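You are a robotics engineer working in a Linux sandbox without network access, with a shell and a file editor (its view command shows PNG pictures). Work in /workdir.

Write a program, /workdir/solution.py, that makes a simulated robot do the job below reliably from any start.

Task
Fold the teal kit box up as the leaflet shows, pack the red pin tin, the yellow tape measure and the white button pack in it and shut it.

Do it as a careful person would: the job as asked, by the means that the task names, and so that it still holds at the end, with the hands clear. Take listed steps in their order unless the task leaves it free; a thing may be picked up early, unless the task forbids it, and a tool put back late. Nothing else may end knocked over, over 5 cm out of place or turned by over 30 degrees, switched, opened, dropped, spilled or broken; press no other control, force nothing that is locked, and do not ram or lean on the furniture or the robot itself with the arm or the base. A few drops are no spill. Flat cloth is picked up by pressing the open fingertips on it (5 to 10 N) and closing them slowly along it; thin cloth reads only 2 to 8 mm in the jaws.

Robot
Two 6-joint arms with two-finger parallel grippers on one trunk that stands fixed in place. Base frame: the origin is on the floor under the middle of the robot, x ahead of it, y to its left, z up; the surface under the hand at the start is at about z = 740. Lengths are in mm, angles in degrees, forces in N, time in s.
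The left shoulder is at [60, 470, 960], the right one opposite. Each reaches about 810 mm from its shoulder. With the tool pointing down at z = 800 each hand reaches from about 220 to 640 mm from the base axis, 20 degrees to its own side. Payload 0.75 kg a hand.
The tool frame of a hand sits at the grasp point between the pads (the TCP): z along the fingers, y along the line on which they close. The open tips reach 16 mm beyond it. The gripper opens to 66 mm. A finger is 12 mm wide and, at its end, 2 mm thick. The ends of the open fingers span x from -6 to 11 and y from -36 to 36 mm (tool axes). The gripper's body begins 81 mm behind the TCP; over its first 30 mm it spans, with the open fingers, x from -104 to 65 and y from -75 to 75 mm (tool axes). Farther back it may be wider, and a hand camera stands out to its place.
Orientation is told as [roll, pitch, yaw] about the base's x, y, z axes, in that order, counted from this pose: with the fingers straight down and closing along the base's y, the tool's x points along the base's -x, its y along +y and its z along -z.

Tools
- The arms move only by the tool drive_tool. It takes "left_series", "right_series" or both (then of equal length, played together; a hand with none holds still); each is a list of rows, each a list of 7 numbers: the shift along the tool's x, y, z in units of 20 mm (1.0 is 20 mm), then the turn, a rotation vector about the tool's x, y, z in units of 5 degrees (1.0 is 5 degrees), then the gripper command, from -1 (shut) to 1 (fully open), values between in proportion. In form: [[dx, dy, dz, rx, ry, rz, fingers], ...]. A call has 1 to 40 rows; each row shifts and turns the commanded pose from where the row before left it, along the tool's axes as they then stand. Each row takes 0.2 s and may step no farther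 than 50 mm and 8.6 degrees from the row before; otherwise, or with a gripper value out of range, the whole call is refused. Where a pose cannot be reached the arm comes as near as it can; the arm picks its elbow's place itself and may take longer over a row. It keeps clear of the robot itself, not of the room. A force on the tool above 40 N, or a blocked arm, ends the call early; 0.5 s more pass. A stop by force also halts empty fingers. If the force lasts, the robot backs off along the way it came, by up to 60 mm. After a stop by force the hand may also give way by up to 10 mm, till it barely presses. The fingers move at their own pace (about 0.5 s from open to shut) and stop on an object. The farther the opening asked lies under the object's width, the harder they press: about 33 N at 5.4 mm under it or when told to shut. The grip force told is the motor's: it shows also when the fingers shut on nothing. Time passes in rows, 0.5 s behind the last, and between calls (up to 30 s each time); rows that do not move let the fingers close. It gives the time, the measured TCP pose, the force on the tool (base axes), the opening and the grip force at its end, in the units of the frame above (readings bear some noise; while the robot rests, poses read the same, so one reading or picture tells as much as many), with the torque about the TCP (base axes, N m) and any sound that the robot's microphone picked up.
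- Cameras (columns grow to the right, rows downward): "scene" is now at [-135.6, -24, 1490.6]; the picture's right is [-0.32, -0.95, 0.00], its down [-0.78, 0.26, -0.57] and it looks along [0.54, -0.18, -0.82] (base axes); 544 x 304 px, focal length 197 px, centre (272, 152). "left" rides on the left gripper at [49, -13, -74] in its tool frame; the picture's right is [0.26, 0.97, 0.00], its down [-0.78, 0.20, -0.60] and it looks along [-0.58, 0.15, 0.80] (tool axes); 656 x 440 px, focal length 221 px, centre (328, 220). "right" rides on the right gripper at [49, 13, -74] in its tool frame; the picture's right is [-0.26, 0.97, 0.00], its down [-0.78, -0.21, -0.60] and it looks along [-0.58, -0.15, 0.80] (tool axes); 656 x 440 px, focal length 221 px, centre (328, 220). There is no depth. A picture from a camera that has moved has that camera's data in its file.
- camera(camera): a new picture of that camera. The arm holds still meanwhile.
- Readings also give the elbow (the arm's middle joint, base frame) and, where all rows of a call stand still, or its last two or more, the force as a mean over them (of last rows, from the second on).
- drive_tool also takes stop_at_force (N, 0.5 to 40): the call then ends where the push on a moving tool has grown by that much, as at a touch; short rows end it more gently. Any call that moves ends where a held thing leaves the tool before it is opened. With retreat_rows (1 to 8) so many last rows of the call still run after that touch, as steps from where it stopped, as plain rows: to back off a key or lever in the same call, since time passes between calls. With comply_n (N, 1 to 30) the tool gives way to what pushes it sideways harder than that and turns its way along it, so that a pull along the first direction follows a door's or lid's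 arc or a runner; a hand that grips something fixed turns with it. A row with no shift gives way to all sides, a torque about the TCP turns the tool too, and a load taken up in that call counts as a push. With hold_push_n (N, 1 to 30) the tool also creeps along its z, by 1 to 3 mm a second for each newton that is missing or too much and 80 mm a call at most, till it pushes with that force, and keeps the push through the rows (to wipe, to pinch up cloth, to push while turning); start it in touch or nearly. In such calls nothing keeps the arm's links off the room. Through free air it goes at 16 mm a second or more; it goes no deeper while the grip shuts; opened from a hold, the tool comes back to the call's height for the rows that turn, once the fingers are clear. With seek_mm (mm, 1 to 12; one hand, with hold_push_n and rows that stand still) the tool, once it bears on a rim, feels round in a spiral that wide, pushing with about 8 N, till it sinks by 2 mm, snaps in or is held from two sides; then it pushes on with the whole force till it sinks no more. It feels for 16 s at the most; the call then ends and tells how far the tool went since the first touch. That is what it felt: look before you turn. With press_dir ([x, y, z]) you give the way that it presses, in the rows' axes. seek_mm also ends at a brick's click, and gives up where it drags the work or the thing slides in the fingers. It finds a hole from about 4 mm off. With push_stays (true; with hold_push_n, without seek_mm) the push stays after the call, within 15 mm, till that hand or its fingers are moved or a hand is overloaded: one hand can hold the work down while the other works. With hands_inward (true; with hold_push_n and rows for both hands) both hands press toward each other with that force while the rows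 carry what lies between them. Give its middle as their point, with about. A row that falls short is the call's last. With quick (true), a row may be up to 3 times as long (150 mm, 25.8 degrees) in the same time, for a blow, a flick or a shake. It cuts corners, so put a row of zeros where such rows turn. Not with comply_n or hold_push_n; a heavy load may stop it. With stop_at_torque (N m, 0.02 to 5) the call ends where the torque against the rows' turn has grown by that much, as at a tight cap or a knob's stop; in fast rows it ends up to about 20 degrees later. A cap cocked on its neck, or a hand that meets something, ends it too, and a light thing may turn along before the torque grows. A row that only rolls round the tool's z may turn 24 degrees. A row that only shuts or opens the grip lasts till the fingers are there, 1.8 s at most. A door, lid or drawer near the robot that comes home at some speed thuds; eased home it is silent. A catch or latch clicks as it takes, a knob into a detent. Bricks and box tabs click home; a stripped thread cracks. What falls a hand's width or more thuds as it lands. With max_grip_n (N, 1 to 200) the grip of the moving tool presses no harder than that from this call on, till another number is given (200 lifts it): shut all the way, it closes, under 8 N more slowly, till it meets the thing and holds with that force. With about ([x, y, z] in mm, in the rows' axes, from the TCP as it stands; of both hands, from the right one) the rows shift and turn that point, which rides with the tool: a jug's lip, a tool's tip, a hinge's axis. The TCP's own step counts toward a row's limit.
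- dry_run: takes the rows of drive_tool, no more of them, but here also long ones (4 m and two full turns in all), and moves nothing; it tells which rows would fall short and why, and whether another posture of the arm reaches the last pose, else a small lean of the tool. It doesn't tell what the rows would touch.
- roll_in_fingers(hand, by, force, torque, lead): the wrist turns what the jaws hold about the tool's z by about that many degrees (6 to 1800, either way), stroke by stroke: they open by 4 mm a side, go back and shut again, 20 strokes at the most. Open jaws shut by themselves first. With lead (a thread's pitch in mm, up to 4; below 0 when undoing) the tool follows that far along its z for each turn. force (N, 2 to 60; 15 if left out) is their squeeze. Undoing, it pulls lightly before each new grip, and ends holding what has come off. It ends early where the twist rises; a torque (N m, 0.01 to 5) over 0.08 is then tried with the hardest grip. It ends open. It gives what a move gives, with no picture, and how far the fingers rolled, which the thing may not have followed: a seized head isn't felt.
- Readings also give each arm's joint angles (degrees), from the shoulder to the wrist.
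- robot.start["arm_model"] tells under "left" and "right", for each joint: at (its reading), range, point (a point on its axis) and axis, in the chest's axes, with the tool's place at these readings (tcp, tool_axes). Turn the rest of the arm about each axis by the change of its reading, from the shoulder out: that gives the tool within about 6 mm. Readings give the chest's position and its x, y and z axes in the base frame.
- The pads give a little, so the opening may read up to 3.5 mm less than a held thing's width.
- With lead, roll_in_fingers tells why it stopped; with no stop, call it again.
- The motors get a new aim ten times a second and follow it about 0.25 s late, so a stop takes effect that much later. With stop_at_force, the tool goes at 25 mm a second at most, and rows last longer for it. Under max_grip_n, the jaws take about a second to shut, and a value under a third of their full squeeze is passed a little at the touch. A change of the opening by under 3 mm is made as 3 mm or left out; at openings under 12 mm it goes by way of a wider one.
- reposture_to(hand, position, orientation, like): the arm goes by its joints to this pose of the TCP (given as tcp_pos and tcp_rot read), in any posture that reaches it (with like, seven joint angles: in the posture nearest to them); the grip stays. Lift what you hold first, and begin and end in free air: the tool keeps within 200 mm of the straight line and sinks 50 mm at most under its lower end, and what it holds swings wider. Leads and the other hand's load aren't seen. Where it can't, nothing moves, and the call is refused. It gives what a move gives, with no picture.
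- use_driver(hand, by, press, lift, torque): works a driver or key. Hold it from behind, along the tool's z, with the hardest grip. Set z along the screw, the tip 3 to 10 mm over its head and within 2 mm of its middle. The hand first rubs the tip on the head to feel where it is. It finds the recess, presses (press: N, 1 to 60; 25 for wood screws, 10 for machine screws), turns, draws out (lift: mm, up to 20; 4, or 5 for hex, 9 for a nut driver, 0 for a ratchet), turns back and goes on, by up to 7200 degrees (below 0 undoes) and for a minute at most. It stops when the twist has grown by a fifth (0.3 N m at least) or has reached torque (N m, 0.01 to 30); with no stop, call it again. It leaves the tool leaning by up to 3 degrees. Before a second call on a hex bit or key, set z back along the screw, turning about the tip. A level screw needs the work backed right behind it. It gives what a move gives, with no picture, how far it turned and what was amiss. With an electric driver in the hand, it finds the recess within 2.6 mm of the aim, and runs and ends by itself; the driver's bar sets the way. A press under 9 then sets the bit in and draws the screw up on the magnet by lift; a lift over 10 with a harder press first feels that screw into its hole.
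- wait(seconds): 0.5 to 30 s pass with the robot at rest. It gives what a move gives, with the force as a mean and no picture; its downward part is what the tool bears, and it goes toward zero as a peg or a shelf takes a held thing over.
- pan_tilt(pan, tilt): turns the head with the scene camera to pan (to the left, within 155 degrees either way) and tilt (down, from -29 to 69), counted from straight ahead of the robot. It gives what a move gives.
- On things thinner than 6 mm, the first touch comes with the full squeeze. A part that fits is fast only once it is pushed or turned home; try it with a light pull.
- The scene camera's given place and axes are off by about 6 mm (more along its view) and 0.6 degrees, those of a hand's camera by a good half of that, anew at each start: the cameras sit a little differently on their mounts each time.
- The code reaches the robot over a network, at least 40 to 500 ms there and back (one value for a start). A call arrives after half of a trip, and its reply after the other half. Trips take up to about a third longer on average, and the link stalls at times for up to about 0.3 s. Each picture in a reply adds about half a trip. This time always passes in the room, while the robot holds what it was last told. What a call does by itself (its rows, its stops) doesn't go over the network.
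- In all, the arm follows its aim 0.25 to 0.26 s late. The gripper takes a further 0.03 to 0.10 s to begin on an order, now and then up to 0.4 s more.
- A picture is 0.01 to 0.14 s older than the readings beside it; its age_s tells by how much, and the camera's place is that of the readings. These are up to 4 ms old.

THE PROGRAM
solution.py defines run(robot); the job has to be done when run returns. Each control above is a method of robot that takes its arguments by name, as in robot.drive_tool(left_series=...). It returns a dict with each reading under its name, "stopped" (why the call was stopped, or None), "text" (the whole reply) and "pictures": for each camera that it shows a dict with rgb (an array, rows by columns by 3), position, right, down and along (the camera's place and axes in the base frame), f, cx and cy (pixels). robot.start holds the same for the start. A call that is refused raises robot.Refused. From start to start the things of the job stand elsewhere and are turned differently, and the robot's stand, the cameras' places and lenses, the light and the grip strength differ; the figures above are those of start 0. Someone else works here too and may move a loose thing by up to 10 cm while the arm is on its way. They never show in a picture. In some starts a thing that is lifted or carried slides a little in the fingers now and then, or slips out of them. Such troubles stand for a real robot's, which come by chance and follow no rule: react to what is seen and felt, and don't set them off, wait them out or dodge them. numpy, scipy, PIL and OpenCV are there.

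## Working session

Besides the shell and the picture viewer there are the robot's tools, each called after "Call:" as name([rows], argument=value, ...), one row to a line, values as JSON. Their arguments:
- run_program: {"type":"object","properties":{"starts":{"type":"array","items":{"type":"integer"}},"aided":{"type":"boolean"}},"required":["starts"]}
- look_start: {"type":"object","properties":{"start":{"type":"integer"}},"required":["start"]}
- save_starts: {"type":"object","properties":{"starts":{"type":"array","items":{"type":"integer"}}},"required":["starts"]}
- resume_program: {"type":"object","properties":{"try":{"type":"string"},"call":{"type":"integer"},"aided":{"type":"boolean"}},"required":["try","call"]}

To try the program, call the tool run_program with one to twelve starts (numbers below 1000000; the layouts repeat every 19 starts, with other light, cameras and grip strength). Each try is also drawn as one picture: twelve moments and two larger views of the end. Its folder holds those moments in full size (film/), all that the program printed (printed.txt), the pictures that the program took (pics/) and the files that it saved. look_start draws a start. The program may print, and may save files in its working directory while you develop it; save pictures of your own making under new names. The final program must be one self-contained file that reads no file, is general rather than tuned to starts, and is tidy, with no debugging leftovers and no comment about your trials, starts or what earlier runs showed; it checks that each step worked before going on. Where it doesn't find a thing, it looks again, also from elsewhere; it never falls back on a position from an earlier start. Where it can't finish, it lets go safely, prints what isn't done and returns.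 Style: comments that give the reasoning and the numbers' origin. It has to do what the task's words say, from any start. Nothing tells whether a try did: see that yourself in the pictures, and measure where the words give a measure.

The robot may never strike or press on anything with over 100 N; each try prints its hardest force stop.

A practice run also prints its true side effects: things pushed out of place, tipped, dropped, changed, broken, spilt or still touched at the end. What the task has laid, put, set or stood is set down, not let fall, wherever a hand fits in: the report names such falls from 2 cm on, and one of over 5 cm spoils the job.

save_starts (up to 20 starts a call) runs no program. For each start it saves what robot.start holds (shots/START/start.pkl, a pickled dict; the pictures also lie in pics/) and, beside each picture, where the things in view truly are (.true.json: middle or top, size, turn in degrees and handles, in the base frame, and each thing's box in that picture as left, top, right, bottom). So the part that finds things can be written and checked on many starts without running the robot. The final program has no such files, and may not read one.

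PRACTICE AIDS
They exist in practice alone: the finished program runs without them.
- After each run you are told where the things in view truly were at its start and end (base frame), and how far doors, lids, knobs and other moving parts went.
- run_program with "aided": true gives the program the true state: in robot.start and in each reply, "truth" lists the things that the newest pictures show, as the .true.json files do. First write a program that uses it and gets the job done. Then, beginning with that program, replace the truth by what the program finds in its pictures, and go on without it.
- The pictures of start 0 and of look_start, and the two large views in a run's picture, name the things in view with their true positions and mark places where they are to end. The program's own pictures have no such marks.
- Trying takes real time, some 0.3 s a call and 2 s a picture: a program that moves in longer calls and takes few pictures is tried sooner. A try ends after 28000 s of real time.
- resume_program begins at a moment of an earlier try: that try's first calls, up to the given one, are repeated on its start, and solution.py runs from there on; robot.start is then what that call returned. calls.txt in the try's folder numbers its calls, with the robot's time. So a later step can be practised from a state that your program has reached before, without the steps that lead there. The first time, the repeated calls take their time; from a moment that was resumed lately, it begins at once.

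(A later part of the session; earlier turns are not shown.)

```bash
cd /workdir/dev; cat src/c_motion.py src/d_room.py
```

```text
# ---------------------------------------------------------------------------------------------
# Moving. Plans are made for the true fingertips; the calibration turns them into joint angles,
# and the command leads those by each joint's sag and friction.
# ---------------------------------------------------------------------------------------------
FULL_OPENING = 66.0
# Motor torque for each degree that a joint is held off its command (N m).
JOINT_STIFFNESS = vec(1.2, 3.9, 3.3, 0.3, 1.8, 0.3)


class Pose:
    """Where the fingertips are to be: their middle, the tool's axes, their opening (mm), and the
    force (N) and moment (N mm) with which they are to bear on what they touch there."""

    def __init__(self, p, R, opening, push=(0, 0, 0), twist=(0, 0, 0)):
        self.p, self.R, self.opening = np.array(p, float), R, opening
        self.push, self.twist = np.array(push, float), np.array(twist, float)

    def but(self, **changes):
        return Pose(**{**vars(self), **changes})

    def shifted(self, by):
        return self.but(p=self.p + by)

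    def free(self, above=0.0):
        return self.but(p=self.p + above * Z, push=0 * Z, twist=0 * Z)

    def placed(self, placing):
        """From the frame of a box to that of the room; for an array of placings, a stack of poses."""
        R = rot(Z, placing[..., 2])
        return Pose(R @ self.p + placing * [1, 1, 0], R @ self.R, self.opening, R @ self.push, R @ self.twist)

    def finger(self, direction):
        """The tip of the finger that lies toward a direction."""
        return self.p + self.R[:, 1] * np.sign(self.R[:, 1] @ direction) * self.opening / 2

    def steps_to(self, other, step):
        """How many rows lead to another pose, at step mm a row (a degree counts as 4 mm)."""
        turn = length(turn_of(other.R @ self.R.T))
        return int(np.ceil(max(length(other.p - self.p), 4 * turn, abs(other.opening - self.opening) / 2,
                               length(other.push - self.push), 1e-6) / step))

    def toward(self, other, share):
        between = {key: value + (vars(other)[key] - value) * share for key, value in vars(self).items()}
        return Pose(**{**between, 'R': turn_by(turn_of(other.R @ self.R.T) * share) @ self.R})


def aim(heading, elevation, spin=0.0):
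    """Tool axes for fingers that point toward a heading and so many degrees below the level. With no
    spin they close level and the hand camera is underneath; with 90 they close in an upright plane."""
    return rot(Z, heading) @ rot(Y, elevation - 90) @ rot(Z, spin) @ FINGERS_DOWN


def inside_range(q):
    """By how many degrees the joint that is nearest to an end of its range stays short of it."""
    return np.minimum(q - JOINT_RANGE[:, 0], JOINT_RANGE[:, 1] - q).min(-1)


class Arm:
    def __init__(self, hand, reply):
        self.hand, self.cal, self.offset = hand, Calibration(hand), np.zeros(3)
        # For each joint: its steady lag and its lag by friction (degrees), and how sure these are.
        self.lag = np.column_stack([np.zeros(6), [0.3, 0.65, 0.55, 0.1, 0.15, 0.4]])
        self.doubt = np.tile(np.diag([0.5, 0.2]) ** 2, (6, 1, 1))
        self.read(reply)
        self.restart(reply)

    def read(self, reply):
        self.q = joint_angles(self.hand, *read_pose(reply, self.hand))
        self.opening = reply[self.hand + '_opening']
        self.force = np.array(reply[self.hand + '_contact_force'])

    def restart(self, reply):
        """At the start and after a stop, the robot takes the measured pose as its command."""
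        self.command = read_pose(reply, self.hand)
        self.goal, self.sense, self.ahead = self.pose, np.zeros(6), np.zeros(3)
        self.doubt[:, 0, 0] += 0.3 ** 2

    def correct(self, offset):
        """Takes the hand to lie so far from where its calibration has it, as its camera shows hereabouts."""
        self.cal.values[6:9] += offset - self.offset
        self.goal, self.offset = self.goal.shifted(offset - self.offset), offset

    @property
    def pose(self):
        return Pose(*self.cal.tip(self.q), self.opening)

    def joints(self, pose):
        return self.cal.joints(pose.p, pose.R)

    def reaches(self, pose):
        return inside_range(self.joints(pose)) > 1

    def swing(self, start, end):
        """Poses from one to another, on the way that turns each joint evenly."""
        first, last = self.joints(start), self.joints(end)
        count = max(start.steps_to(end, 30), int(np.abs(last - first).max() / 7) + 1)
        return [Pose(*self.cal.tip(first + (last - first) * t), start.opening + (end.opening - start.opening) * t)
                for t in np.linspace(0, 1, count + 1)]

    def give(self, q, pose):
        """How far the joints yield to the load on the fingertips."""
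        p, R, joints = chain(self.hand, q)
        moments = [np.sum(axis * (np.cross(p + R @ TIP - point, pose.push) + pose.twist), -1) for point, axis in joints]
        return np.stack(moments, -1) / 1000 / JOINT_STIFFNESS

    def rows(self, path, quick=False):
        """The rows of drive_tool for a list of poses. Keeps track of the command that they leave."""
        rows, last = [], self.q
        for pose in path:
            q = self.joints(pose)
            self.sense = np.clip(self.sense + (q - last) / 0.08, -1, 1)
            p, R, _ = chain(self.hand, q + self.lag[:, 0] + self.lag[:, 1] * self.sense + self.give(q, pose))
            shift, turn = (p - self.command[0]) @ self.command[1], turn_of(self.command[1].T @ R)
            # A row may be 50 mm and 8.6 degrees long, a quick one thrice that; the next row makes up for the rest.
            share = min(1, (3 if quick else 1) / max(length(shift) / 49, length(turn) / 8.4, 0.1))
            self.command = (self.command[0] + self.command[1] @ shift * share, self.command[1] @ turn_by(turn * share))
            grip = np.clip(2 * pose.opening / FULL_OPENING - 1, -1, 1)
            rows.append([float(v) for v in (*(shift * share / 20), *(turn * share / 5), grip)])
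            self.doubt[:, 0, 0] += 0.04 ** 2 * length(shift) / 10
            self.goal, last = pose, q
        return rows

    def learn(self, before):
        """After a move through free air, a Kalman filter takes the miss of each joint into its lags."""
        behind = joint_angles(self.hand, *self.command) - self.q
        # More force than the joints' friction can account for means that the air was not free.
        if length(self.force) > 19:
            return
        # With the wrist nearly straight, its two rolls cannot be told apart.
        for j in range(6) if self.q[4] > 20 else (0, 1, 2):
            seen = vec(1, self.sense[j])
            surprise = behind[j] - seen @ self.lag[j]
            slid = (self.q[j] - before[j]) * self.sense[j] > 0.05
            if abs(self.sense[j]) == 1 and (slid or surprise * self.sense[j] > 0):
                gain = self.doubt[j] @ seen / (seen @ self.doubt[j] @ seen + 0.1 ** 2)
                self.lag[j] += gain * np.clip(surprise, -1.5, 1.5)
                self.lag[j, 1] = np.clip(self.lag[j, 1], 0, 1.3)
                self.doubt[j] += np.diag([0.04, 0.015]) ** 2 - np.outer(gain, seen @ self.doubt[j])


class Body:
    """The robot: both arms and the cameras."""

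    def __init__(self, robot):
        self.robot, self.reply = robot, robot.start
        self.arms = {hand: Arm(hand, robot.start) for hand in HANDS}
        self.scene_error = np.zeros(6)
        self.heard, self.looked = '', False

    def play(self, paths, free=False, **options):
        """Runs a list of poses, one for each row, on one or both hands. Tells whether it ran to its end."""
        count, first = max(map(len, paths.values())), 0
        paths = {hand: path + path[-1:] * (count - len(path)) for hand, path in paths.items()}
        for hand, path in paths.items():
            if min(inside_range(self.arms[hand].joints(pose)) for pose in path) < -8.5:
                raise Stopped(f'the {hand} arm does not reach far enough')
        while first < count:
            before = {hand: self.arms[hand].q for hand in paths}
            series = {hand + '_series': self.arms[hand].rows(path[first:first + 40], 'quick' in options)
                      for hand, path in paths.items()}
            self.reply = self.robot.drive_tool(**series, **options)
            text = self.reply['text']
            self.heard, self.looked = self.heard + text, False
            for arm in self.arms.values():
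                arm.read(self.reply)
            if self.reply['stopped'] or 'approached as far as' in text:
                for hand in paths:
                    self.arms[hand].restart(self.reply)
                # A flap that slides off a finger counts as a lost load; that is no reason to stop.
                lost = re.search(r'stopped in row (\d+).*left the tool', text)
                if not lost or free:
                    return False
                first += max(int(lost.group(1)) - 2, 1)
                continue
            for hand in paths if free else ():
                self.arms[hand].learn(before[hand])
            first += 40
        return True

    def path(self, hand, poses, step):
        path, last = [], self.arms[hand].goal
        for pose in poses:
            count = last.steps_to(pose, step)
            path += [last.toward(pose, (i + 1) / count) for i in range(count)]
            last = pose
        return path

    def move(self, hand, *poses, step=4.0, **options):
        """Takes a hand through poses at step mm a row, where it may touch things."""
        return self.play({hand: self.path(hand, poses, step)}, **options)

    def release(self, hand, *poses, step=4.0, **options):
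        """Like move, for jaws that open while a finger bears on something. They answer a row sooner than the arm, so they are told a row later."""
        path = self.path(hand, poses, step)
        return self.play({hand: [pose.but(opening=before.opening) for pose, before in zip(path + path[-1:], [self.arms[hand].goal] + path)]}, **options)

    def follow(self, hand, poses, every=1, limit=(14, 10), step=6.0, **options):
        """Takes a hand through poses under load. The arm is soft, so after every few poses its command is
        set further ahead by a share of what it lacks, up to a limit (mm; sideways, and up or down)."""
        arm = self.arms[hand]
        for first in range(0, len(poses), every):
            some = poses[first:first + every]
            if not self.move(hand, *[pose.shifted(arm.ahead) for pose in some], step=step, **options):
                raise Stopped(f'the {hand} hand was stopped')
            ahead = arm.ahead + 0.65 * (some[-1].p - arm.pose.p)
            arm.ahead = vec(*ahead[:2] * min(1, limit[0] / max(length(ahead[:2]), 1e-6)), np.clip(ahead[2], -limit[1], limit[1]))

    def fly(self, hand, *poses, step=20.0, within=None):
        """Takes a hand through poses in free air, and then closes in on the last to within so many mm."""
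        arm, path = self.arms[hand], self.path(hand, poses, step)
        arm.ahead = np.zeros(3)
        done = self.play({hand: path + path[-1:]}, free=True)
        for _ in range(4):
            if not done or within is None or length(arm.pose.p - poses[-1].p) < within:
                break
            done = self.play({hand: [poses[-1]] * 2}, free=True)
        if not done:
            raise Stopped(f'the {hand} hand was stopped on its way')

    def look(self, name):
        picture = self.robot.camera(camera=name)['pictures'][name]
        if name not in HANDS:
            return View(name, picture)
        return View(name, picture, self.arms[name].q, self.arms[name].opening, self.arms[name].cal.mount())

    def camera(self, view):
        return self.arms[view.name].cal.camera(view.q) if view.name in HANDS else moved(view.given, self.scene_error)


# ---------------------------------------------------------------------------------------------
# Keeping clear. The hand is a few blocks in the tool frame, as (x, |y|, distance behind the tips).
# ---------------------------------------------------------------------------------------------
HAND_BLOCKS = np.array([[[-30, -1, 97], [31, 75, 141]],      # the rail of the fingers
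                        [[28, -1, 81], [61, 34, 108]],       # the hand camera
                        [[-108, -1, 111], [-28, 23, 158]],   # the housing opposite to it
                        [[-36, -1, 141], [32, 34, 240]]],    # the wrist
                       float)
BLOCK_POINTS = np.array([(x, y, -back) for low, high in HAND_BLOCKS for x in (low[0], high[0])
                         for y in (-high[1], high[1]) for back in (low[2], high[2])])
# The robot keeps its arms off its own deck, which lies short of this x and under this z. In that it takes a hand
# as about these balls (middle and radius), and a forearm as 130 mm thick; dry runs bear this out to 4 mm.
DECK = vec(178, 833)
HAND_BALLS = np.array([(-4, 32, -10, 7), (-4, -32, -10, 7), (7.5, 46.5, -65, 12), (7.5, -46.5, -65, 12), (-6, 52, -104, 23),
                       (-6, -52, -104, 23), (-68, 0, -103, 42), (49, 9, -103, 7), (49, -9, -103, 7), (3.5, 0, -170, 40)])
# A margin (mm) that is good enough; more counts for nothing.
AMPLE = 12.0


def block_gap(points, low, high):
    """The least distance of some points from a block; below 0 if one is inside."""
    beyond = np.maximum(low - points, points - high)
    return (length(np.maximum(beyond, 0)) + np.minimum(beyond.max(-1), 0)).min(-1, initial=np.inf)


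def deck_gap(points, radius):
    beyond = points[..., ::2] - DECK
    return (length(np.maximum(beyond, 0)) + np.minimum(beyond.max(-1), 0) - radius).min(-1)


def hand_gap(pose, points):
    """How far the nearest of some points is from a hand. A finger is a wedge 51 mm long."""
    local = (points - pose.p) @ pose.R * [1, 1, -1]
    local[:, 1] = np.abs(local[:, 1])
    k = np.clip(local[:, 2:], 0, 51)
    finger = (vec(-4.7, pose.opening / 2, 0) + k * [-0.37, 0.1, 0],
              vec(4.7, pose.opening / 2 + 2.3, 97) + k * [0.41, 0.42, 0])
    return min(block_gap(local, low, high) for low, high in (finger, *HAND_BLOCKS))


def hand_points(pose):
    """The corners of a hand's blocks, and then points on the backs of its fingers."""
    fingers = [(x, s * (pose.opening / 2 + 2.3 + 0.42 * k), -k) for s in (1, -1)
               for x, k in ((-24, 51), (26, 51), (0, 24), (0, 0))]
    return pose.p[..., None, :] + np.vstack([BLOCK_POINTS, fingers]) @ np.swapaxes(pose.R, -1, -2)


def hands_gap(a, b):
    """The margin between two hands; the robot itself keeps them some 15 mm apart."""
    def outline(pose):
        corners = hand_points(pose)
        blocks = corners[:len(BLOCK_POINTS)].reshape(-1, 8, 1, 3)
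        return np.vstack([corners, ((blocks + blocks.transpose(0, 2, 1, 3)) / 2).reshape(-1, 3)])
    return min(hand_gap(a, outline(b)), hand_gap(b, outline(a))) - 18


def box_points(box, without=()):
    """Points along the edges of the box's panels."""
    frames = [(box.frame(name), EDGES[name][0]) for name in PANELS if name not in without]
    return np.vstack([p + points @ R.T for (p, R), points in frames])


def raised(box, without=()):
    points = box_points(box, without)
    return points[points[:, 2] > TABLE + 8]


def clearance(poses, points):
    """The least gap that some poses of a hand leave to some points and, but for the fingers, to the table."""
    return min(min(hand_gap(pose, points), hand_points(pose)[:len(BLOCK_POINTS), 2].min() - TABLE + 5) for pose in poses)


def touching(point, R, push, toward=-Z):
    """The pose in which the shut fingertips bear on a point, with the corner that lies toward a direction."""
    return Pose(point - R[:, 0] * np.clip(8 * toward @ R[:, 0], -1, 1) * 4.7, R, 0, push)


def facing(hand, point):
    """The heading from a hand's shoulder to a point."""
    return angle_of(*(point - shoulder(hand))[1::-1])


def other(hand):
    return HANDS[hand == 'left']


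def guarded(step):
    """A step that is stopped is broken off. Its caller sees from the box how far it got."""
    def run(self, *settings):
        try:
            step(self, *settings)
        except Stopped:
            self.back_off()
    return run


class Room:
    """The robot among the things on the table: what it knows of them, what leaves room, and how a hand gets somewhere."""
    PARK = {'left': Pose((330, 520, 1000), aim(-30, 80), FULL_OPENING),
            'right': Pose((330, -330, 980), aim(50, 75), FULL_OPENING)}
    # How far the box's values may stray between two looks, if nothing is done to them (mm, degrees).
    DRIFT = {**dict.fromkeys(CREASES, 3.5), 'x': 6.0, 'y': 6.0, 'yaw': 2.5}

    def __init__(self, body):
        self.body, self.arms = body, body.arms
        self.box = self.leaflet = self.board = None
        self.doubt, self.locked, self.sure = dict(self.DRIFT), (), True

    def sight(self, name):
        view = self.body.look(name)
        camera = self.body.camera(view)
        self.leaflet.blank_out(view, camera)
        return view, camera

    def expect(self, creases=(), doubt=25.0, moved=0.0):
        """Notes how a step should have left some creases, and how far it may have moved the box."""
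        self.box = self.box.but(creases)
        for key, more in {**dict.fromkeys(creases, doubt), 'x': moved, 'y': moved, 'yaw': moved / 3}.items():
            self.doubt[key] = max(self.doubt[key], more)

    def observe(self, *hands):
        """Looks at the box with some hands and with the scene camera."""
        for hand in hands:
            self.arms[hand].correct(0 * Z)
        sights = [self.sight(name) for name in (*hands, 'scene')]
        doubt = {**self.doubt, **dict.fromkeys(self.locked, 1.0)}
        fit = follow_box(sights, self.box, doubt)
        if fit.share < 0.55:
            # Someone may have moved the box by 10 cm, or a step has not gone as it should.
            loose = {key: max(value, 9) if key not in self.locked else value for key, value in doubt.items()}
            wide = follow_box(sights, self.box, loose, 115)
            fit = wide if wide.count > 1.25 * fit.count else fit
        self.sure, self.body.looked = fit.share > 0.3 and fit.count > 25, True
        if self.sure:
            self.box, self.doubt = fit.box, {key: np.hypot(fit.errors[key], self.DRIFT[key]) for key in doubt}
            for hand, error in zip(hands, fit.cameras):
                self.arms[hand].correct(np.clip(error[:3] + np.cross(np.radians(error[3:]), 150 * self.arms[hand].goal.R[:, 2]), -6, 6))

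    def look_around(self):
        """Looks at the box from further off, from one place after another, till it is made out."""
        for beside, z in ((150, 910), (230, 960), (110, 980)):
            self.expect({name: self.box[name] for name in CREASES}, 12, 15)
            for hand, s in SIDE.items():
                self.go(hand, Pose((np.clip(self.box['x'] - 20, 310, 380), self.box['y'] + 40 + (beside + 30) * s, z), aim(-90 * s, 90, 15 * s), FULL_OPENING))
            self.observe(*HANDS)
            if self.sure:
                return
        raise Failed('the box cannot be made out')

    def own_margin(self, hand, pose):
        """The margin (mm) that a pose, or each of a stack, leaves to the joints' limits and the deck; and points of the forearm."""
        arm = self.arms[hand]
        q = arm.joints(pose)
        p, R, joints = chain(hand, q + arm.lag[:, 0] + arm.give(q, pose))
        elbow, wrist = joints[2][0][..., None, :], joints[3][0][..., None, :]
        forearm = wrist + (elbow - wrist) * np.linspace(0, 0.8, 6)[:, None]
        told, true = (deck_gap(tip[..., None, :] + HAND_BALLS[:, :3] @ np.swapaxes(axes, -1, -2), HAND_BALLS[:, 3])
                      for tip, axes in ((p + R @ TIP, R), (pose.p, pose.R)))
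        # With its elbow folded, an arm is near its own pedestal as well.
        deck = np.min([told, true + 4, deck_gap(forearm, 65)], axis=0) - 5 - np.clip(0.7 * (q[..., 2] - 135), 0, 20)
        # A joint's degree counts as 3 mm; 4 degrees stay in hand for sag and pressing.
        return np.minimum(3 * (inside_range(q) - 4), deck), forearm

    def margin(self, hand, pose, fingers_clear=True):
        """The least margin that a pose, or each of a stack, leaves to the robot itself and to the furnishings."""
        (own, forearm), corners = self.own_margin(hand, pose), hand_points(pose)
        # Only the hand's corners are tested, so the leaflet is taken a little wider and higher than it is.
        return np.min([own, self.leaflet.gap(corners, 20), self.leaflet.gap(forearm) - 45,
                       self.board.gap(corners[..., :None if fingers_clear else len(BLOCK_POINTS), :])], axis=0)

    def lying_margin(self, box, placings):
        """The margin that the box itself leaves to the leaflet and the board, at each of some placings."""
        flat = box.placed(0 * Z)
        points = np.vstack([flat.at(*corner, 0, name) for name, panel in PANELS.items()
                            for corner in np.vstack([panel.outline, (panel.outline + np.roll(panel.outline, 1, 0)) / 2])])
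        points = points[length(points[:, :2] / [88, 120]) > 1]
        points = points @ np.swapaxes(rot(Z, placings[..., 2]), -1, -2) + (placings * [1, 1, 0])[..., None, :]
        return np.minimum(self.leaflet.gap(points, 5), self.board.gap(points) - 4)

    def route(self, hand, pose):
        """Poses that lead up, over and down to a pose, by the lowest way that is clear."""
        arm, points, neighbour = self.arms[hand], raised(self.box), self.arms[other(hand)].goal
        start, best = arm.goal.free(), None

        def margin(at):
            gap = hands_gap(at, neighbour) if length(at.p - neighbour.p) < 520 else np.inf
            return min(self.margin(hand, at), hand_gap(at, points), gap, hand_points(at)[:, 2].min() - TABLE)

        enough = min(15, margin(start), margin(pose)) - 2
        for height in (0, 820, 870, 930, 1010, 1080):
            ends = [end.shifted(max(height - end.p[2], 0) * Z) for end in (start, pose)]
            if height and not all(map(arm.reaches, ends)):
                continue
            over = arm.swing(*ends)
            worst = min(map(margin, over + [start.toward(ends[0], 0.5), pose.toward(ends[1], 0.5)]))
            if best is None or worst > best[0]:
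                best = (worst, over + [pose])
            if worst >= enough:
                break
        return best[1] if best[0] > min(enough, 0) - 6 else None

    def go(self, hand, pose, within=None):
        """Takes a hand to a pose through free air; the other hand is parked if it bars the way."""
        for way_out in (25 * Z, vec(30, 0, 20), vec(20, 40 * SIDE[hand], 30)):
            route = self.route(hand, pose)
            if route is None and pose is not self.PARK[hand]:
                self.park(other(hand))
                route = self.route(hand, pose)
            if route is None:
                raise Stopped(f'there is no clear way for the {hand} hand')
            try:
                return self.body.fly(hand, *route, step=32, within=within)
            except Stopped:
                self.body.move(hand, self.arms[hand].pose.but(opening=self.arms[hand].goal.opening).shifted(way_out), step=8)
        raise Stopped(f'the {hand} hand was stopped on its way')

    def park(self, hand):
        if length(self.arms[hand].goal.p - self.PARK[hand].p) > 5:
            self.go(hand, self.PARK[hand])

    def press(self, hand, pose):
        """Comes down on a pose from above and takes up its push."""
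        self.go(hand, pose.free(10), within=2)
        self.body.move(hand, pose.free(), pose, step=4)

    def let_go(self, hand, rise=25.0):
        """Takes the push off where the hand stands, so that the springy arm does not drag the box."""
        arm = self.arms[hand]
        here = arm.pose.but(opening=arm.goal.opening)
        arm.ahead, lifted = np.zeros(3), here.free(min(rise, 12))
        path = self.body.path(hand, [here.but(push=arm.goal.push / 2), here, lifted], 6)
        self.body.play({hand: path + [here.free(z) for z in np.arange(rise, 12, -15)[::-1]]})

    def withdraw(self):
        """Lets go with both hands, and draws them back along their fingers and up."""
        for hand, arm in self.arms.items():
            if arm.pose.p[2] < TABLE + 200:
                arm.ahead, here = np.zeros(3), arm.pose.but(opening=arm.goal.opening)
                loose = here.but(opening=min(arm.opening + 10, FULL_OPENING))
                drawn = loose.shifted(-15 * loose.R[:, 2])
                for poses, step in (([here, loose, drawn], 5), ([drawn.free(max(TABLE + 95 - drawn.p[2], 20))], 12)):
                    if all(map(arm.reaches, poses)):
                        self.body.release(hand, *poses, step=step)

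    def back_off(self):
        self.withdraw()
        self.expect({name: self.box[name] for name in CREASES if self.doubt[name] > 10}, 30, 15)
        self.observe(*HANDS)
```

```bash
cd /workdir/dev; cat src/e_place.py src/f_stroke.py
```

```text
# ---------------------------------------------------------------------------------------------
# Placing the box. The strip between the deck and the leaflet is hardly wider than the blank, so
# before a step the box is slid, if need be, to a place that leaves room for it and for the next.
# ---------------------------------------------------------------------------------------------
# Fingers hold on card about twice as well as card holds on the table (0.8 against 0.4).
TABLE_FRICTION, SLIDING_PRESS = 0.4, 9.0
PLACINGS = np.stack(np.meshgrid(np.arange(264, 470, 6.0), np.arange(-40, 381, 20.0), np.arange(-35, 26, 5.0)), -1).reshape(-1, 3)


class Way:
    """One way of doing a step: its settings, each hand's key poses in the frame of the box (the first is
    where it hovers and looks), and the gap that these leave to the box and between the hands.
    A step is given as a function that yields its ways for a box, the best liked first."""

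    def __init__(self, settings, poses, gap):
        self.settings, self.poses, self.gap = settings, poses, gap
        if len(poses) == 2:
            self.gap = min(gap, *(hands_gap(a, b) for a in poses['left'][1:] for b in poses['right'][1:]))


def handles(hand):
    """The step of pressing on the box to slide it: the left hand on the flat lid, the right on the flat front or the floor."""
    def step(box):
        if hand == 'left':
            places = (200, 150, 245) if box['back'] < 4 else ()
        else:
            places = ((-105, -162) if box['front'] + box['top'] + box['inner'] < 5 else ()) + (-20, 25)
        points = raised(box)
        for elevation in (80, 64, 48):
            for v in places:
                for u in (0, 45, -45):
                    for heading in (-75, -30) if hand == 'left' else (70,):
                        pose = touching(box.at(u, v, CARD), aim(heading, elevation), -SLIDING_PRESS * Z)
                        yield Way(pose, {hand: [pose]}, clearance([pose], points))
    return step


class Placer(Room):
    def rate(self, step, placings):
        """For each placing of the box, the best margin among a step's ways, and the way that has it."""
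        best, chosen = np.full(len(placings), -25.0), np.full(len(placings), None)
        for way in step(self.box.placed(0 * Z)):
            margin = np.full(len(placings), min(way.gap, AMPLE))
            for hand, poses in way.poses.items():
                rolls = np.full((len(placings), 2), np.nan)
                for pose in poses[::-1]:
                    rivals = margin > best + 1
                    if rivals.any():
                        placed, before = pose.placed(placings[rivals]), rolls[rivals]
                        rolls[rivals] = self.arms[hand].joints(placed)[:, 3::2]
                        # The wrist's two rolls cannot go on past half a turn.
                        wraps = np.any(np.abs(rolls[rivals] - before) > 180, axis=1)
                        margin[rivals] = np.minimum(margin[rivals], self.margin(hand, placed) - 100 * wraps)
            better = margin > best + 1
            best[better], chosen[better] = margin[better], way
            if np.all(best >= AMPLE - 1):
                break
        return best, chosen

    def choose(self, step):
        margins, ways = self.rate(step, self.box.placing[None])
        return margins[0], ways[0]

    def best_handle(self, hand, placings):
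        """The way for a hand to press on the box that has the best margin at the worst of some placings."""
        best = (-np.inf, None)
        for way in handles(hand)(self.box.placed(0 * Z)):
            margin = min(way.gap, self.margin(hand, way.settings.placed(placings)).min())
            if margin > best[0] + 1:
                best = (margin, way.settings)
            if margin > 8:
                break
        return best

    def slide_path(self, end):
        """Placings that lead from the box's to another, past the leaflet and the board: margin and list."""
        start = self.box.placing
        near = min(start[0], end[0])
        best, allowed = (-np.inf, None), min(*self.lying_margin(self.box, np.array([start, end])), 5) - 2
        for via in (start, vec(near, end[1], start[2]), vec(near, start[1], end[2]), vec(near, *np.maximum(start, end)[1:])):
            path = [start]
            for corner in (via, end):
                count = int(np.ceil(length((corner - path[-1]) * [1, 1, 4]) / 6))
                path += list(np.linspace(path[-1], corner, count + 1)[1:])
            margin = self.lying_margin(self.box, np.array(path)).min() - allowed
            if margin > best[0]:
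                best = (margin, np.array(path))
            if margin >= 0:
                break
        return best

    def best_placing(self, steps, later):
        """Where the box should go for some steps, with an eye to some later ones; None if there is no such place."""
        # The table ends 375 mm before the leaflet.
        placings = PLACINGS[PLACINGS[:, 0] >= min(self.box['x'], self.leaflet.foot[0] - 260)]
        lying = self.lying_margin(self.box, placings)
        placings, margin = placings[lying > 0], lying[lying > 0]
        for step in steps:
            margin = np.minimum(self.rate(step, placings)[0], margin)
            placings, margin = placings[margin > -15], margin[margin > -15]
        for hand in HANDS:
            margin = np.minimum(margin, self.rate(handles(hand), placings)[0] + 6)
        good = margin > margin.max(initial=-15) - 6
        placings, worth = placings[good], margin[good]
        # A mm of margin is worth 25 mm of sliding, and a slide that is saved about 150 mm.
        worth -= length((placings - self.box.placing) * [1, 1, 3]) / 25
        share = np.ones(len(placings))
        for following in later:
            share = np.minimum(share, np.clip((self.rate(following, placings)[0] + 2) / 10, 0, 1))
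            worth += 6 * share
        best = (-np.inf, None)
        for i in np.argsort(-worth)[:60]:
            if worth[i] <= best[0]:
                break
            ends = np.array([self.box.placing, placings[i]])
            lack = min(0, self.slide_path(placings[i])[0], *(self.best_handle(hand, ends)[0] for hand in HANDS))
            if worth[i] + 3 * lack > best[0] and lack > -8:
                best = (worth[i] + 3 * lack, placings[i])
        return best[1]

    @guarded
    def slide(self, placing):
        """Both hands press on the box and take it to a placing."""
        body, arms, placings = self.body, self.arms, self.slide_path(placing)[1]
        paths = {hand: list(map(self.best_handle(hand, placings)[1].placed, placings)) for hand in HANDS}
        for hand, path in paths.items():
            self.go(hand, path[0].free(70))
        self.observe(*HANDS)
        if length(self.box.placing - placings[0]) > 6:
            return
        for hand, path in paths.items():
            body.fly(hand, path[0].free(10), within=2)
        self.expect(moved=length(placing - placings[0]) / 3)
        bearing = body.play({hand: body.path(hand, [path[0].free(), path[0]], 3) for hand, path in paths.items()})
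        if not bearing or not body.play({hand: [b.but(push=b.push + (b.p - a.p) / max(length(b.p - a.p), 2) * TABLE_FRICTION * SLIDING_PRESS)
                                                for a, b in zip(path, path[1:])] for hand, path in paths.items()}):
            raise Stopped('the box does not slide')
        # The arms are soft, so they are led on by what they still lack.
        lack = {hand: (paths[hand][-1].p - arms[hand].pose.p) * [1, 1, 0] for hand in HANDS}
        if max(map(length, lack.values())) > 3:
            body.play({hand: body.path(hand, [arms[hand].goal.shifted(lack[hand])], 3) for hand in HANDS})
        ends = {hand: paths[hand][-1].but(p=arms[hand].pose.p) for hand in HANDS}
        body.play({hand: body.path(hand, [end, end.free(), end.free(15)], 5) + [end.free(z) for z in (33, 52, 70)] for hand, end in ends.items()})
        self.box, self.doubt = self.box.placed(placing), {**self.doubt, 'x': 10, 'y': 10, 'yaw': 3}
        self.observe(*HANDS)

    def make_room(self, steps, later, slides):
        """Slides the box unless some steps have their margins where it lies; each slide that was made already makes less do.
        Tells whether it tried."""
        margin = min(self.choose(step)[0] for step in steps)
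        if margin >= -min(4 * slides, 9) or slides > 4:
            return False
        placing = self.best_placing(steps, later)
        if placing is not None and length((placing - self.box.placing) * [1, 1, 3]) > 4:
            self.slide(placing)
        return True

    def get_ready(self, step, later=(), also=()):
        """Makes room for a step and maybe some more, takes the hands to where they hover for it, and looks at the box
        from there, since it may have been moved meanwhile. Gives the settings of the best way to do the step."""
        slides = 0
        for _ in range(12):
            if not self.sure:
                self.look_around()
            if self.make_room([step, *also], later, slides):
                slides += 1
                continue
            margin, way = self.choose(step)
            if margin < -15:
                break
            hovers = {hand: poses[0].placed(self.box.placing) for hand, poses in way.poses.items()}
            away = [hand for hand, pose in hovers.items() if self.arms[hand].goal.steps_to(pose, 45) > 1]
            if not away and self.body.looked:
                return way.settings
            for hand in HANDS:
                if hand not in hovers or hand in away and len(hovers) == 2 and hands_gap(self.arms[hand].goal, hovers[other(hand)]) < 10:
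                    self.park(hand)
            for hand in away:
                self.go(hand, hovers[hand])
            self.observe(*hovers)
        raise Failed('there is no room on the table for the next step')


# ---------------------------------------------------------------------------------------------
# Folding a flap with one hand. One fingertip pins the card just inside the crease, the other takes
# the flap's edge, and the hand leans over about the first; so the blank is not pushed about.
# ---------------------------------------------------------------------------------------------
# A crease that was bent to an angle springs back to SET_SHARE of what lay beyond SET_FROM degrees.
SET_SHARE, SET_FROM = 0.6, 14.0
# A crease's spring (N mm for each degree and each mm of its length).
CREASE_STIFFNESS = 0.047
# At a greater lean the rail of the fingers would come down on the card.
MOST_LEAN = 50.0
# Under this angle a flap's rim sticks to the finger that presses on it (friction 0.7); above, it slides.
STICKING = 33.0
# A fingertip sinks into what it presses on by 1 mm for 17 N. With the outer tip so much lower than the inner
# one (mm), it bears two thirds of the load, and so reaches down to the very bottom of a flat flap's rim.
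DIP = 3.5
# For each flap: where along its crease it may be taken, the heading of a hand that closes across it, and its span.
GRIPS = {'far': ((0, 55, -55), -90, 51), 'near': ((0, 55, -55), -90, 51),
         'far wing': ((-205, -240), -90, 43), 'near wing': ((205, 240), -90, 43), 'tuck': ((0, 40, -40), 0, 44)}


def set_after(bend):
    return SET_SHARE * (bend - SET_FROM)


def crease_moment(name, now, bend):
    """What it takes (N mm) to bend a crease that rests at one angle to another."""
    panel = PANELS[name]
    return CREASE_STIFFNESS * np.ptp(panel.outline @ panel.axis[:2]) * max(bend - max(now, set_after(bend)), 0)


class Stroke:
    """One stroke on a flap, at a place along its crease."""

    def __init__(self, box, name, along):
        panel, (_, heading, self.span) = PANELS[name], GRIPS[name]
        self.name, self.set = name, max(box[name], 0.0)
        self.outward, self.axis = box.R @ panel.outward, box.R @ panel.axis
        self.crease = box.at(*(panel.crease + along * panel.axis)[:2], CARD)
        self.upright = aim(box['yaw'] + heading, 90)
        if self.set < STICKING:
            # The open jaws have to span the inner tip's inset and the flap, with some mm to spare.
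            self.inset = min(62 - self.span * cos(self.set), 15)
            self.opening = self.inset + self.span * cos(self.set) + 3.5
        else:
            # The outer tip has to come down beyond the flap's edge, which is less sure when it is raised.
            beyond = self.span * cos(self.set) + 4 + 4 * sin(self.set)
            self.inset = min(FULL_OPENING - beyond, 42)
            self.opening = min(self.inset + beyond + 1, FULL_OPENING)
        # A new crease takes 4 N at the rim, and a fingertip holds on a rim with 0.3 of the squeeze.
        self.squeeze = np.interp(self.set, [2, 10], [16, 8])
        self.lean = np.interp(self.inset, [26, 42], [MOST_LEAN, 42])
        self.hover = self.pose(-3, self.opening, 0).but(opening=FULL_OPENING).free(80)

    def pose(self, lean, opening, press, bend=0.0, drag=0.0, outer=0.0):
        """The inner tip is on the card, and the hand drags away from the flap with so many N. The outer tip
        bears a share of the press."""
        turn = rot(self.axis, lean)
        half = turn @ self.outward * opening / 2
        # As the flap leans over, the outer tip's push passes ever nearer to the inner tip.
        moment = crease_moment(self.name, self.set, bend) * np.clip(1 + self.inset * cos(bend) / 40, 0, 1)
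        return Pose(self.crease - self.inset * self.outward + half, turn @ self.upright, opening,
                    -press * Z - drag * self.outward, np.cross(half, press * Z) * (1 - 2 * outer) + self.axis * moment)

    def pinned_at(self, pose):
        """Takes the crease to lie by the inner tip of a pose; the blank moves with that tip."""
        self.crease = self.crease + (pose.finger(-self.outward) + self.inset * self.outward - self.crease) * [1, 1, 0]

    def opening_for(self, lean, bend):
        """The opening at which the outer finger holds the flap at an angle, by its face or else by its tip."""
        crease = vec(self.inset * cos(lean) - CARD / 2 * sin(lean), -self.inset * sin(lean) - CARD / 2 * cos(lean))
        along = vec(cos(bend - lean), sin(bend - lean))
        root = crease + CARD / 2 * vec(along[1], -along[0])
        edge = root + self.span * along
        tip = root + along * min(self.span, -root[1] / max(along[1], 0.01))
        return max(edge[0] - 0.1 * edge[1], tip[0])

    def holding(self, lean, bend, press, drag=0.0, under=0.0, outer=0.0):
        """The jaws hold the flap at an angle, and are asked for so many mm less than that takes."""
        opening = self.opening_for(lean, bend)
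        return self.pose(lean, opening, press, bend, drag, outer).but(opening=opening - under)

    def carried(self, lean):
        """The flap's angle at a lean, while its edge sticks to the finger where it was caught."""
        sine = (self.span * sin(self.set) + self.inset * sin(lean)) / self.span
        return max(self.set, lean + min(np.degrees(np.arcsin(min(sine, 1))), 60))


def strokes_on(name):
    """The step of folding a flap: the strokes that it takes from here on, at any place along the crease."""
    def step(box):
        points = raised(box, [part for part, panel in PANELS.items() if name in (part, panel.parent)])
        for hand in HANDS if name in ('far', 'near') else ('left',):
            for along in GRIPS[name][0]:
                now, last = Stroke(box, name, along), Stroke(box.but({name: max(box[name], 70)}), name, along)
                poses = [now.hover, now.pose(-3, now.opening, 20, outer=0.5),
                         *(now.holding(lean, now.carried(lean), 16) for lean in (17, 34, now.lean)), last.holding(last.lean, 140, 14)]
                yield Way((hand, along), {hand: poses}, clearance(poses, points))
    return step


class Folder(Placer):
    def set_astride(self, hand, stroke):
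        """Sets the fingertips down on both sides of a flat flap. Gives the lean and the press, or None if it is stopped."""
        body, arm = self.body, self.arms[hand]
        lean, press = -np.degrees(DIP / stroke.opening), 13
        for again in (False, True, True):
            if not body.move(hand, stroke.pose(lean, stroke.opening, press, outer=0.6), step=4):
                return None
            # The force that is read includes the joints' friction, and must stay well under the robot's stop at 40 N.
            press = np.clip(press + 28 - length(arm.force), 12, 22)
            lack = DIP - (arm.pose.finger(-stroke.outward) - arm.pose.finger(stroke.outward))[2]
            if again and abs(lack) < 0.4:
                break
            lean -= np.clip(1.3 * lack, -1.2, 1.2)
        return lean, press

    def catch_rim(self, hand, stroke):
        """The inner tip pulls the rim against the outer finger. Gives the press that it then has, or None if that fails."""
        body, arm = self.body, self.arms[hand]
        if stroke.set > 8:
            press = 13
            body.move(hand, stroke.pose(0, stroke.opening, press), step=4)
            catch = [stroke.holding(0, stroke.set, press, 2, under) for under in (-2, 0, 2, 5, 8, 11, 11, 11)]
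        else:
            astride = self.set_astride(hand, stroke)
            if astride is None:
                return None
            lean, press = astride
            catch = [stroke.holding(lean + more, stroke.set, press, 3, under, outer) for more, under, outer in
                     ((0.6, 0, 0.3), (0.6, 3, 0.3), (0, 3, 0.6), (0, 6, 0.6), (0, 13, 0.6), (0.7, 13, 0.4), (1.5, 13, 0.15), (2.2, 13, 0), (3, 13, 0))]
        if not body.play({hand: catch}, max_grip_n=stroke.squeeze) or body.reply[hand + '_gripper_force'] < 2:
            return None
        stroke.inset = np.clip(stroke.inset + arm.opening + 1 - stroke.opening_for(0, stroke.set), 3, 22)
        stroke.pinned_at(arm.pose)
        return press

    def lean_over(self, hand, stroke, press):
        """The jaws squeeze the rim so hard that friction lifts it as the hand leans; hardest and slowest till a new crease
        has given, at about 20 degrees. Gives the lean that is reached and whether the rim came along."""
        stages = [(stroke.squeeze, np.arange(2, 28, 2.5)), (7, (30, 35, 40, 45, 50))]
        for squeeze, leans in stages if stroke.set < 8 else [(stroke.squeeze, (2, 6, 11, 16, 21, 26, 32, 38, 44, 50))]:
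            path = [stroke.holding(a, stroke.carried(a), press - max(a - 25, 0) / 5, 3, 8) for a in leans]
            if not self.body.play({hand: path}, max_grip_n=squeeze) or self.body.reply[hand + '_gripper_force'] < 1.5:
                return leans[-1], False
        return leans[-1], True

    @guarded
    def lift(self, name, hand, along):
        """Raises a flap from the table. Each lean leaves it higher, so the next catches its rim further up on the finger."""
        body, arm, stroke = self.body, self.arms[hand], Stroke(self.box, name, along)
        start, crease = stroke.pose(-3, stroke.opening, 0), stroke.crease
        self.expect({name: self.box[name]}, moved=12)
        body.fly(hand, start.free(10 + stroke.span * sin(stroke.set)), within=1.8)
        body.move(hand, start, step=4)
        press = self.catch_rim(hand, stroke)
        if press:
            lean, caught = self.lean_over(hand, stroke, press)
            # A leaning fingertip bites into the card. So it stays where it is till the hand is upright again.
            stroke.pinned_at(arm.pose)
            body.move(hand, stroke.pose(lean * 0.6, arm.opening + 3 * caught, 6), stroke.pose(0, arm.opening + 9 * caught, 3), step=20)
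            self.box = self.box.placed(self.box.placing + stroke.crease - crease)
            if caught:
                self.expect({name: set_after(stroke.carried(lean))})
        here = arm.pose.but(opening=arm.goal.opening)
        body.move(hand, here, here.free(8), here.but(opening=FULL_OPENING).free(16), step=6)
        body.fly(hand, stroke.hover.shifted(stroke.crease - crease))
        self.observe(hand)

    @guarded
    def stroke(self, name, hand, along, bend, squeeze):
        """Takes a flap that stands steeply enough to slide on the finger, and bends it far over."""
        body, arm, stroke = self.body, self.arms[hand], Stroke(self.box, name, along)
        lean, reached, start = stroke.lean, stroke.carried(stroke.lean), stroke.pose(-2, stroke.opening, 0)
        body.fly(hand, start.free(stroke.span * sin(stroke.set) + 12), within=1.5)
        body.fly(hand, start.free(10), step=10, within=2.5)
        # A side's ears meet the walls' panels at 140 degrees, and are bent back a little.
        self.expect({ear: self.box[ear] - 6 for ear in EARS if PANELS[ear].parent == name}, 15)
        self.expect({name: max(stroke.set, min(set_after(bend), 85))}, moved=12)
        body.move(hand, start, stroke.pose(0, stroke.opening, 16), step=4)
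        path = [stroke.holding(a, stroke.carried(a), 16 - a / 25) for a in np.linspace(0, lean, 11)]
        if body.move(hand, *path, step=16, max_grip_n=18):
            folding = [stroke.holding(lean, a, 14) for a in np.arange(bend, min(reached, bend - 1), -6)[::-1]]
            body.play({hand: body.path(hand, folding, 10) + folding[-1:] * 3}, max_grip_n=squeeze)
        # A leaning fingertip that is driven into the card sticks in it. So the press comes off before the jaws open.
        wide = np.minimum(stroke.opening_for(lean, reached) + vec(0, 6, 14), FULL_OPENING)
        for _ in range(3):
            if body.release(hand, stroke.pose(lean, arm.opening, 2).but(opening=arm.goal.opening), stroke.pose(lean, wide[0], 2), step=5):
                break
        body.move(hand, stroke.pose(lean - 22, wide[1], 5), stroke.pose(lean - 32, wide[2], 0), stroke.pose(8, stroke.opening, 0).free(8), step=12)
        body.fly(hand, stroke.hover)
        self.observe(hand)

    def lift_flap(self, name, later):
        for _ in range(14):
            if self.box[name] >= STICKING:
                return
            self.lift(name, *self.get_ready(strokes_on(name), later))
        if self.box[name] < STICKING:
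            raise Failed(f'the {name} flap does not come off the table')

    def fold(self, name, strokes, enough, bend, squeeze, later):
        """Strokes a flap till some strokes have left it at a sufficient angle; a second one adds about 5 degrees."""
        for _ in range(strokes + 3):
            self.lift_flap(name, later)
            self.stroke(name, *self.get_ready(strokes_on(name), later), bend, squeeze)
            strokes -= self.box[name] >= enough
            if not strokes:
                break
        if self.box[name] < enough - 5:
            raise Failed(f'the {name} flap does not stay folded')
```

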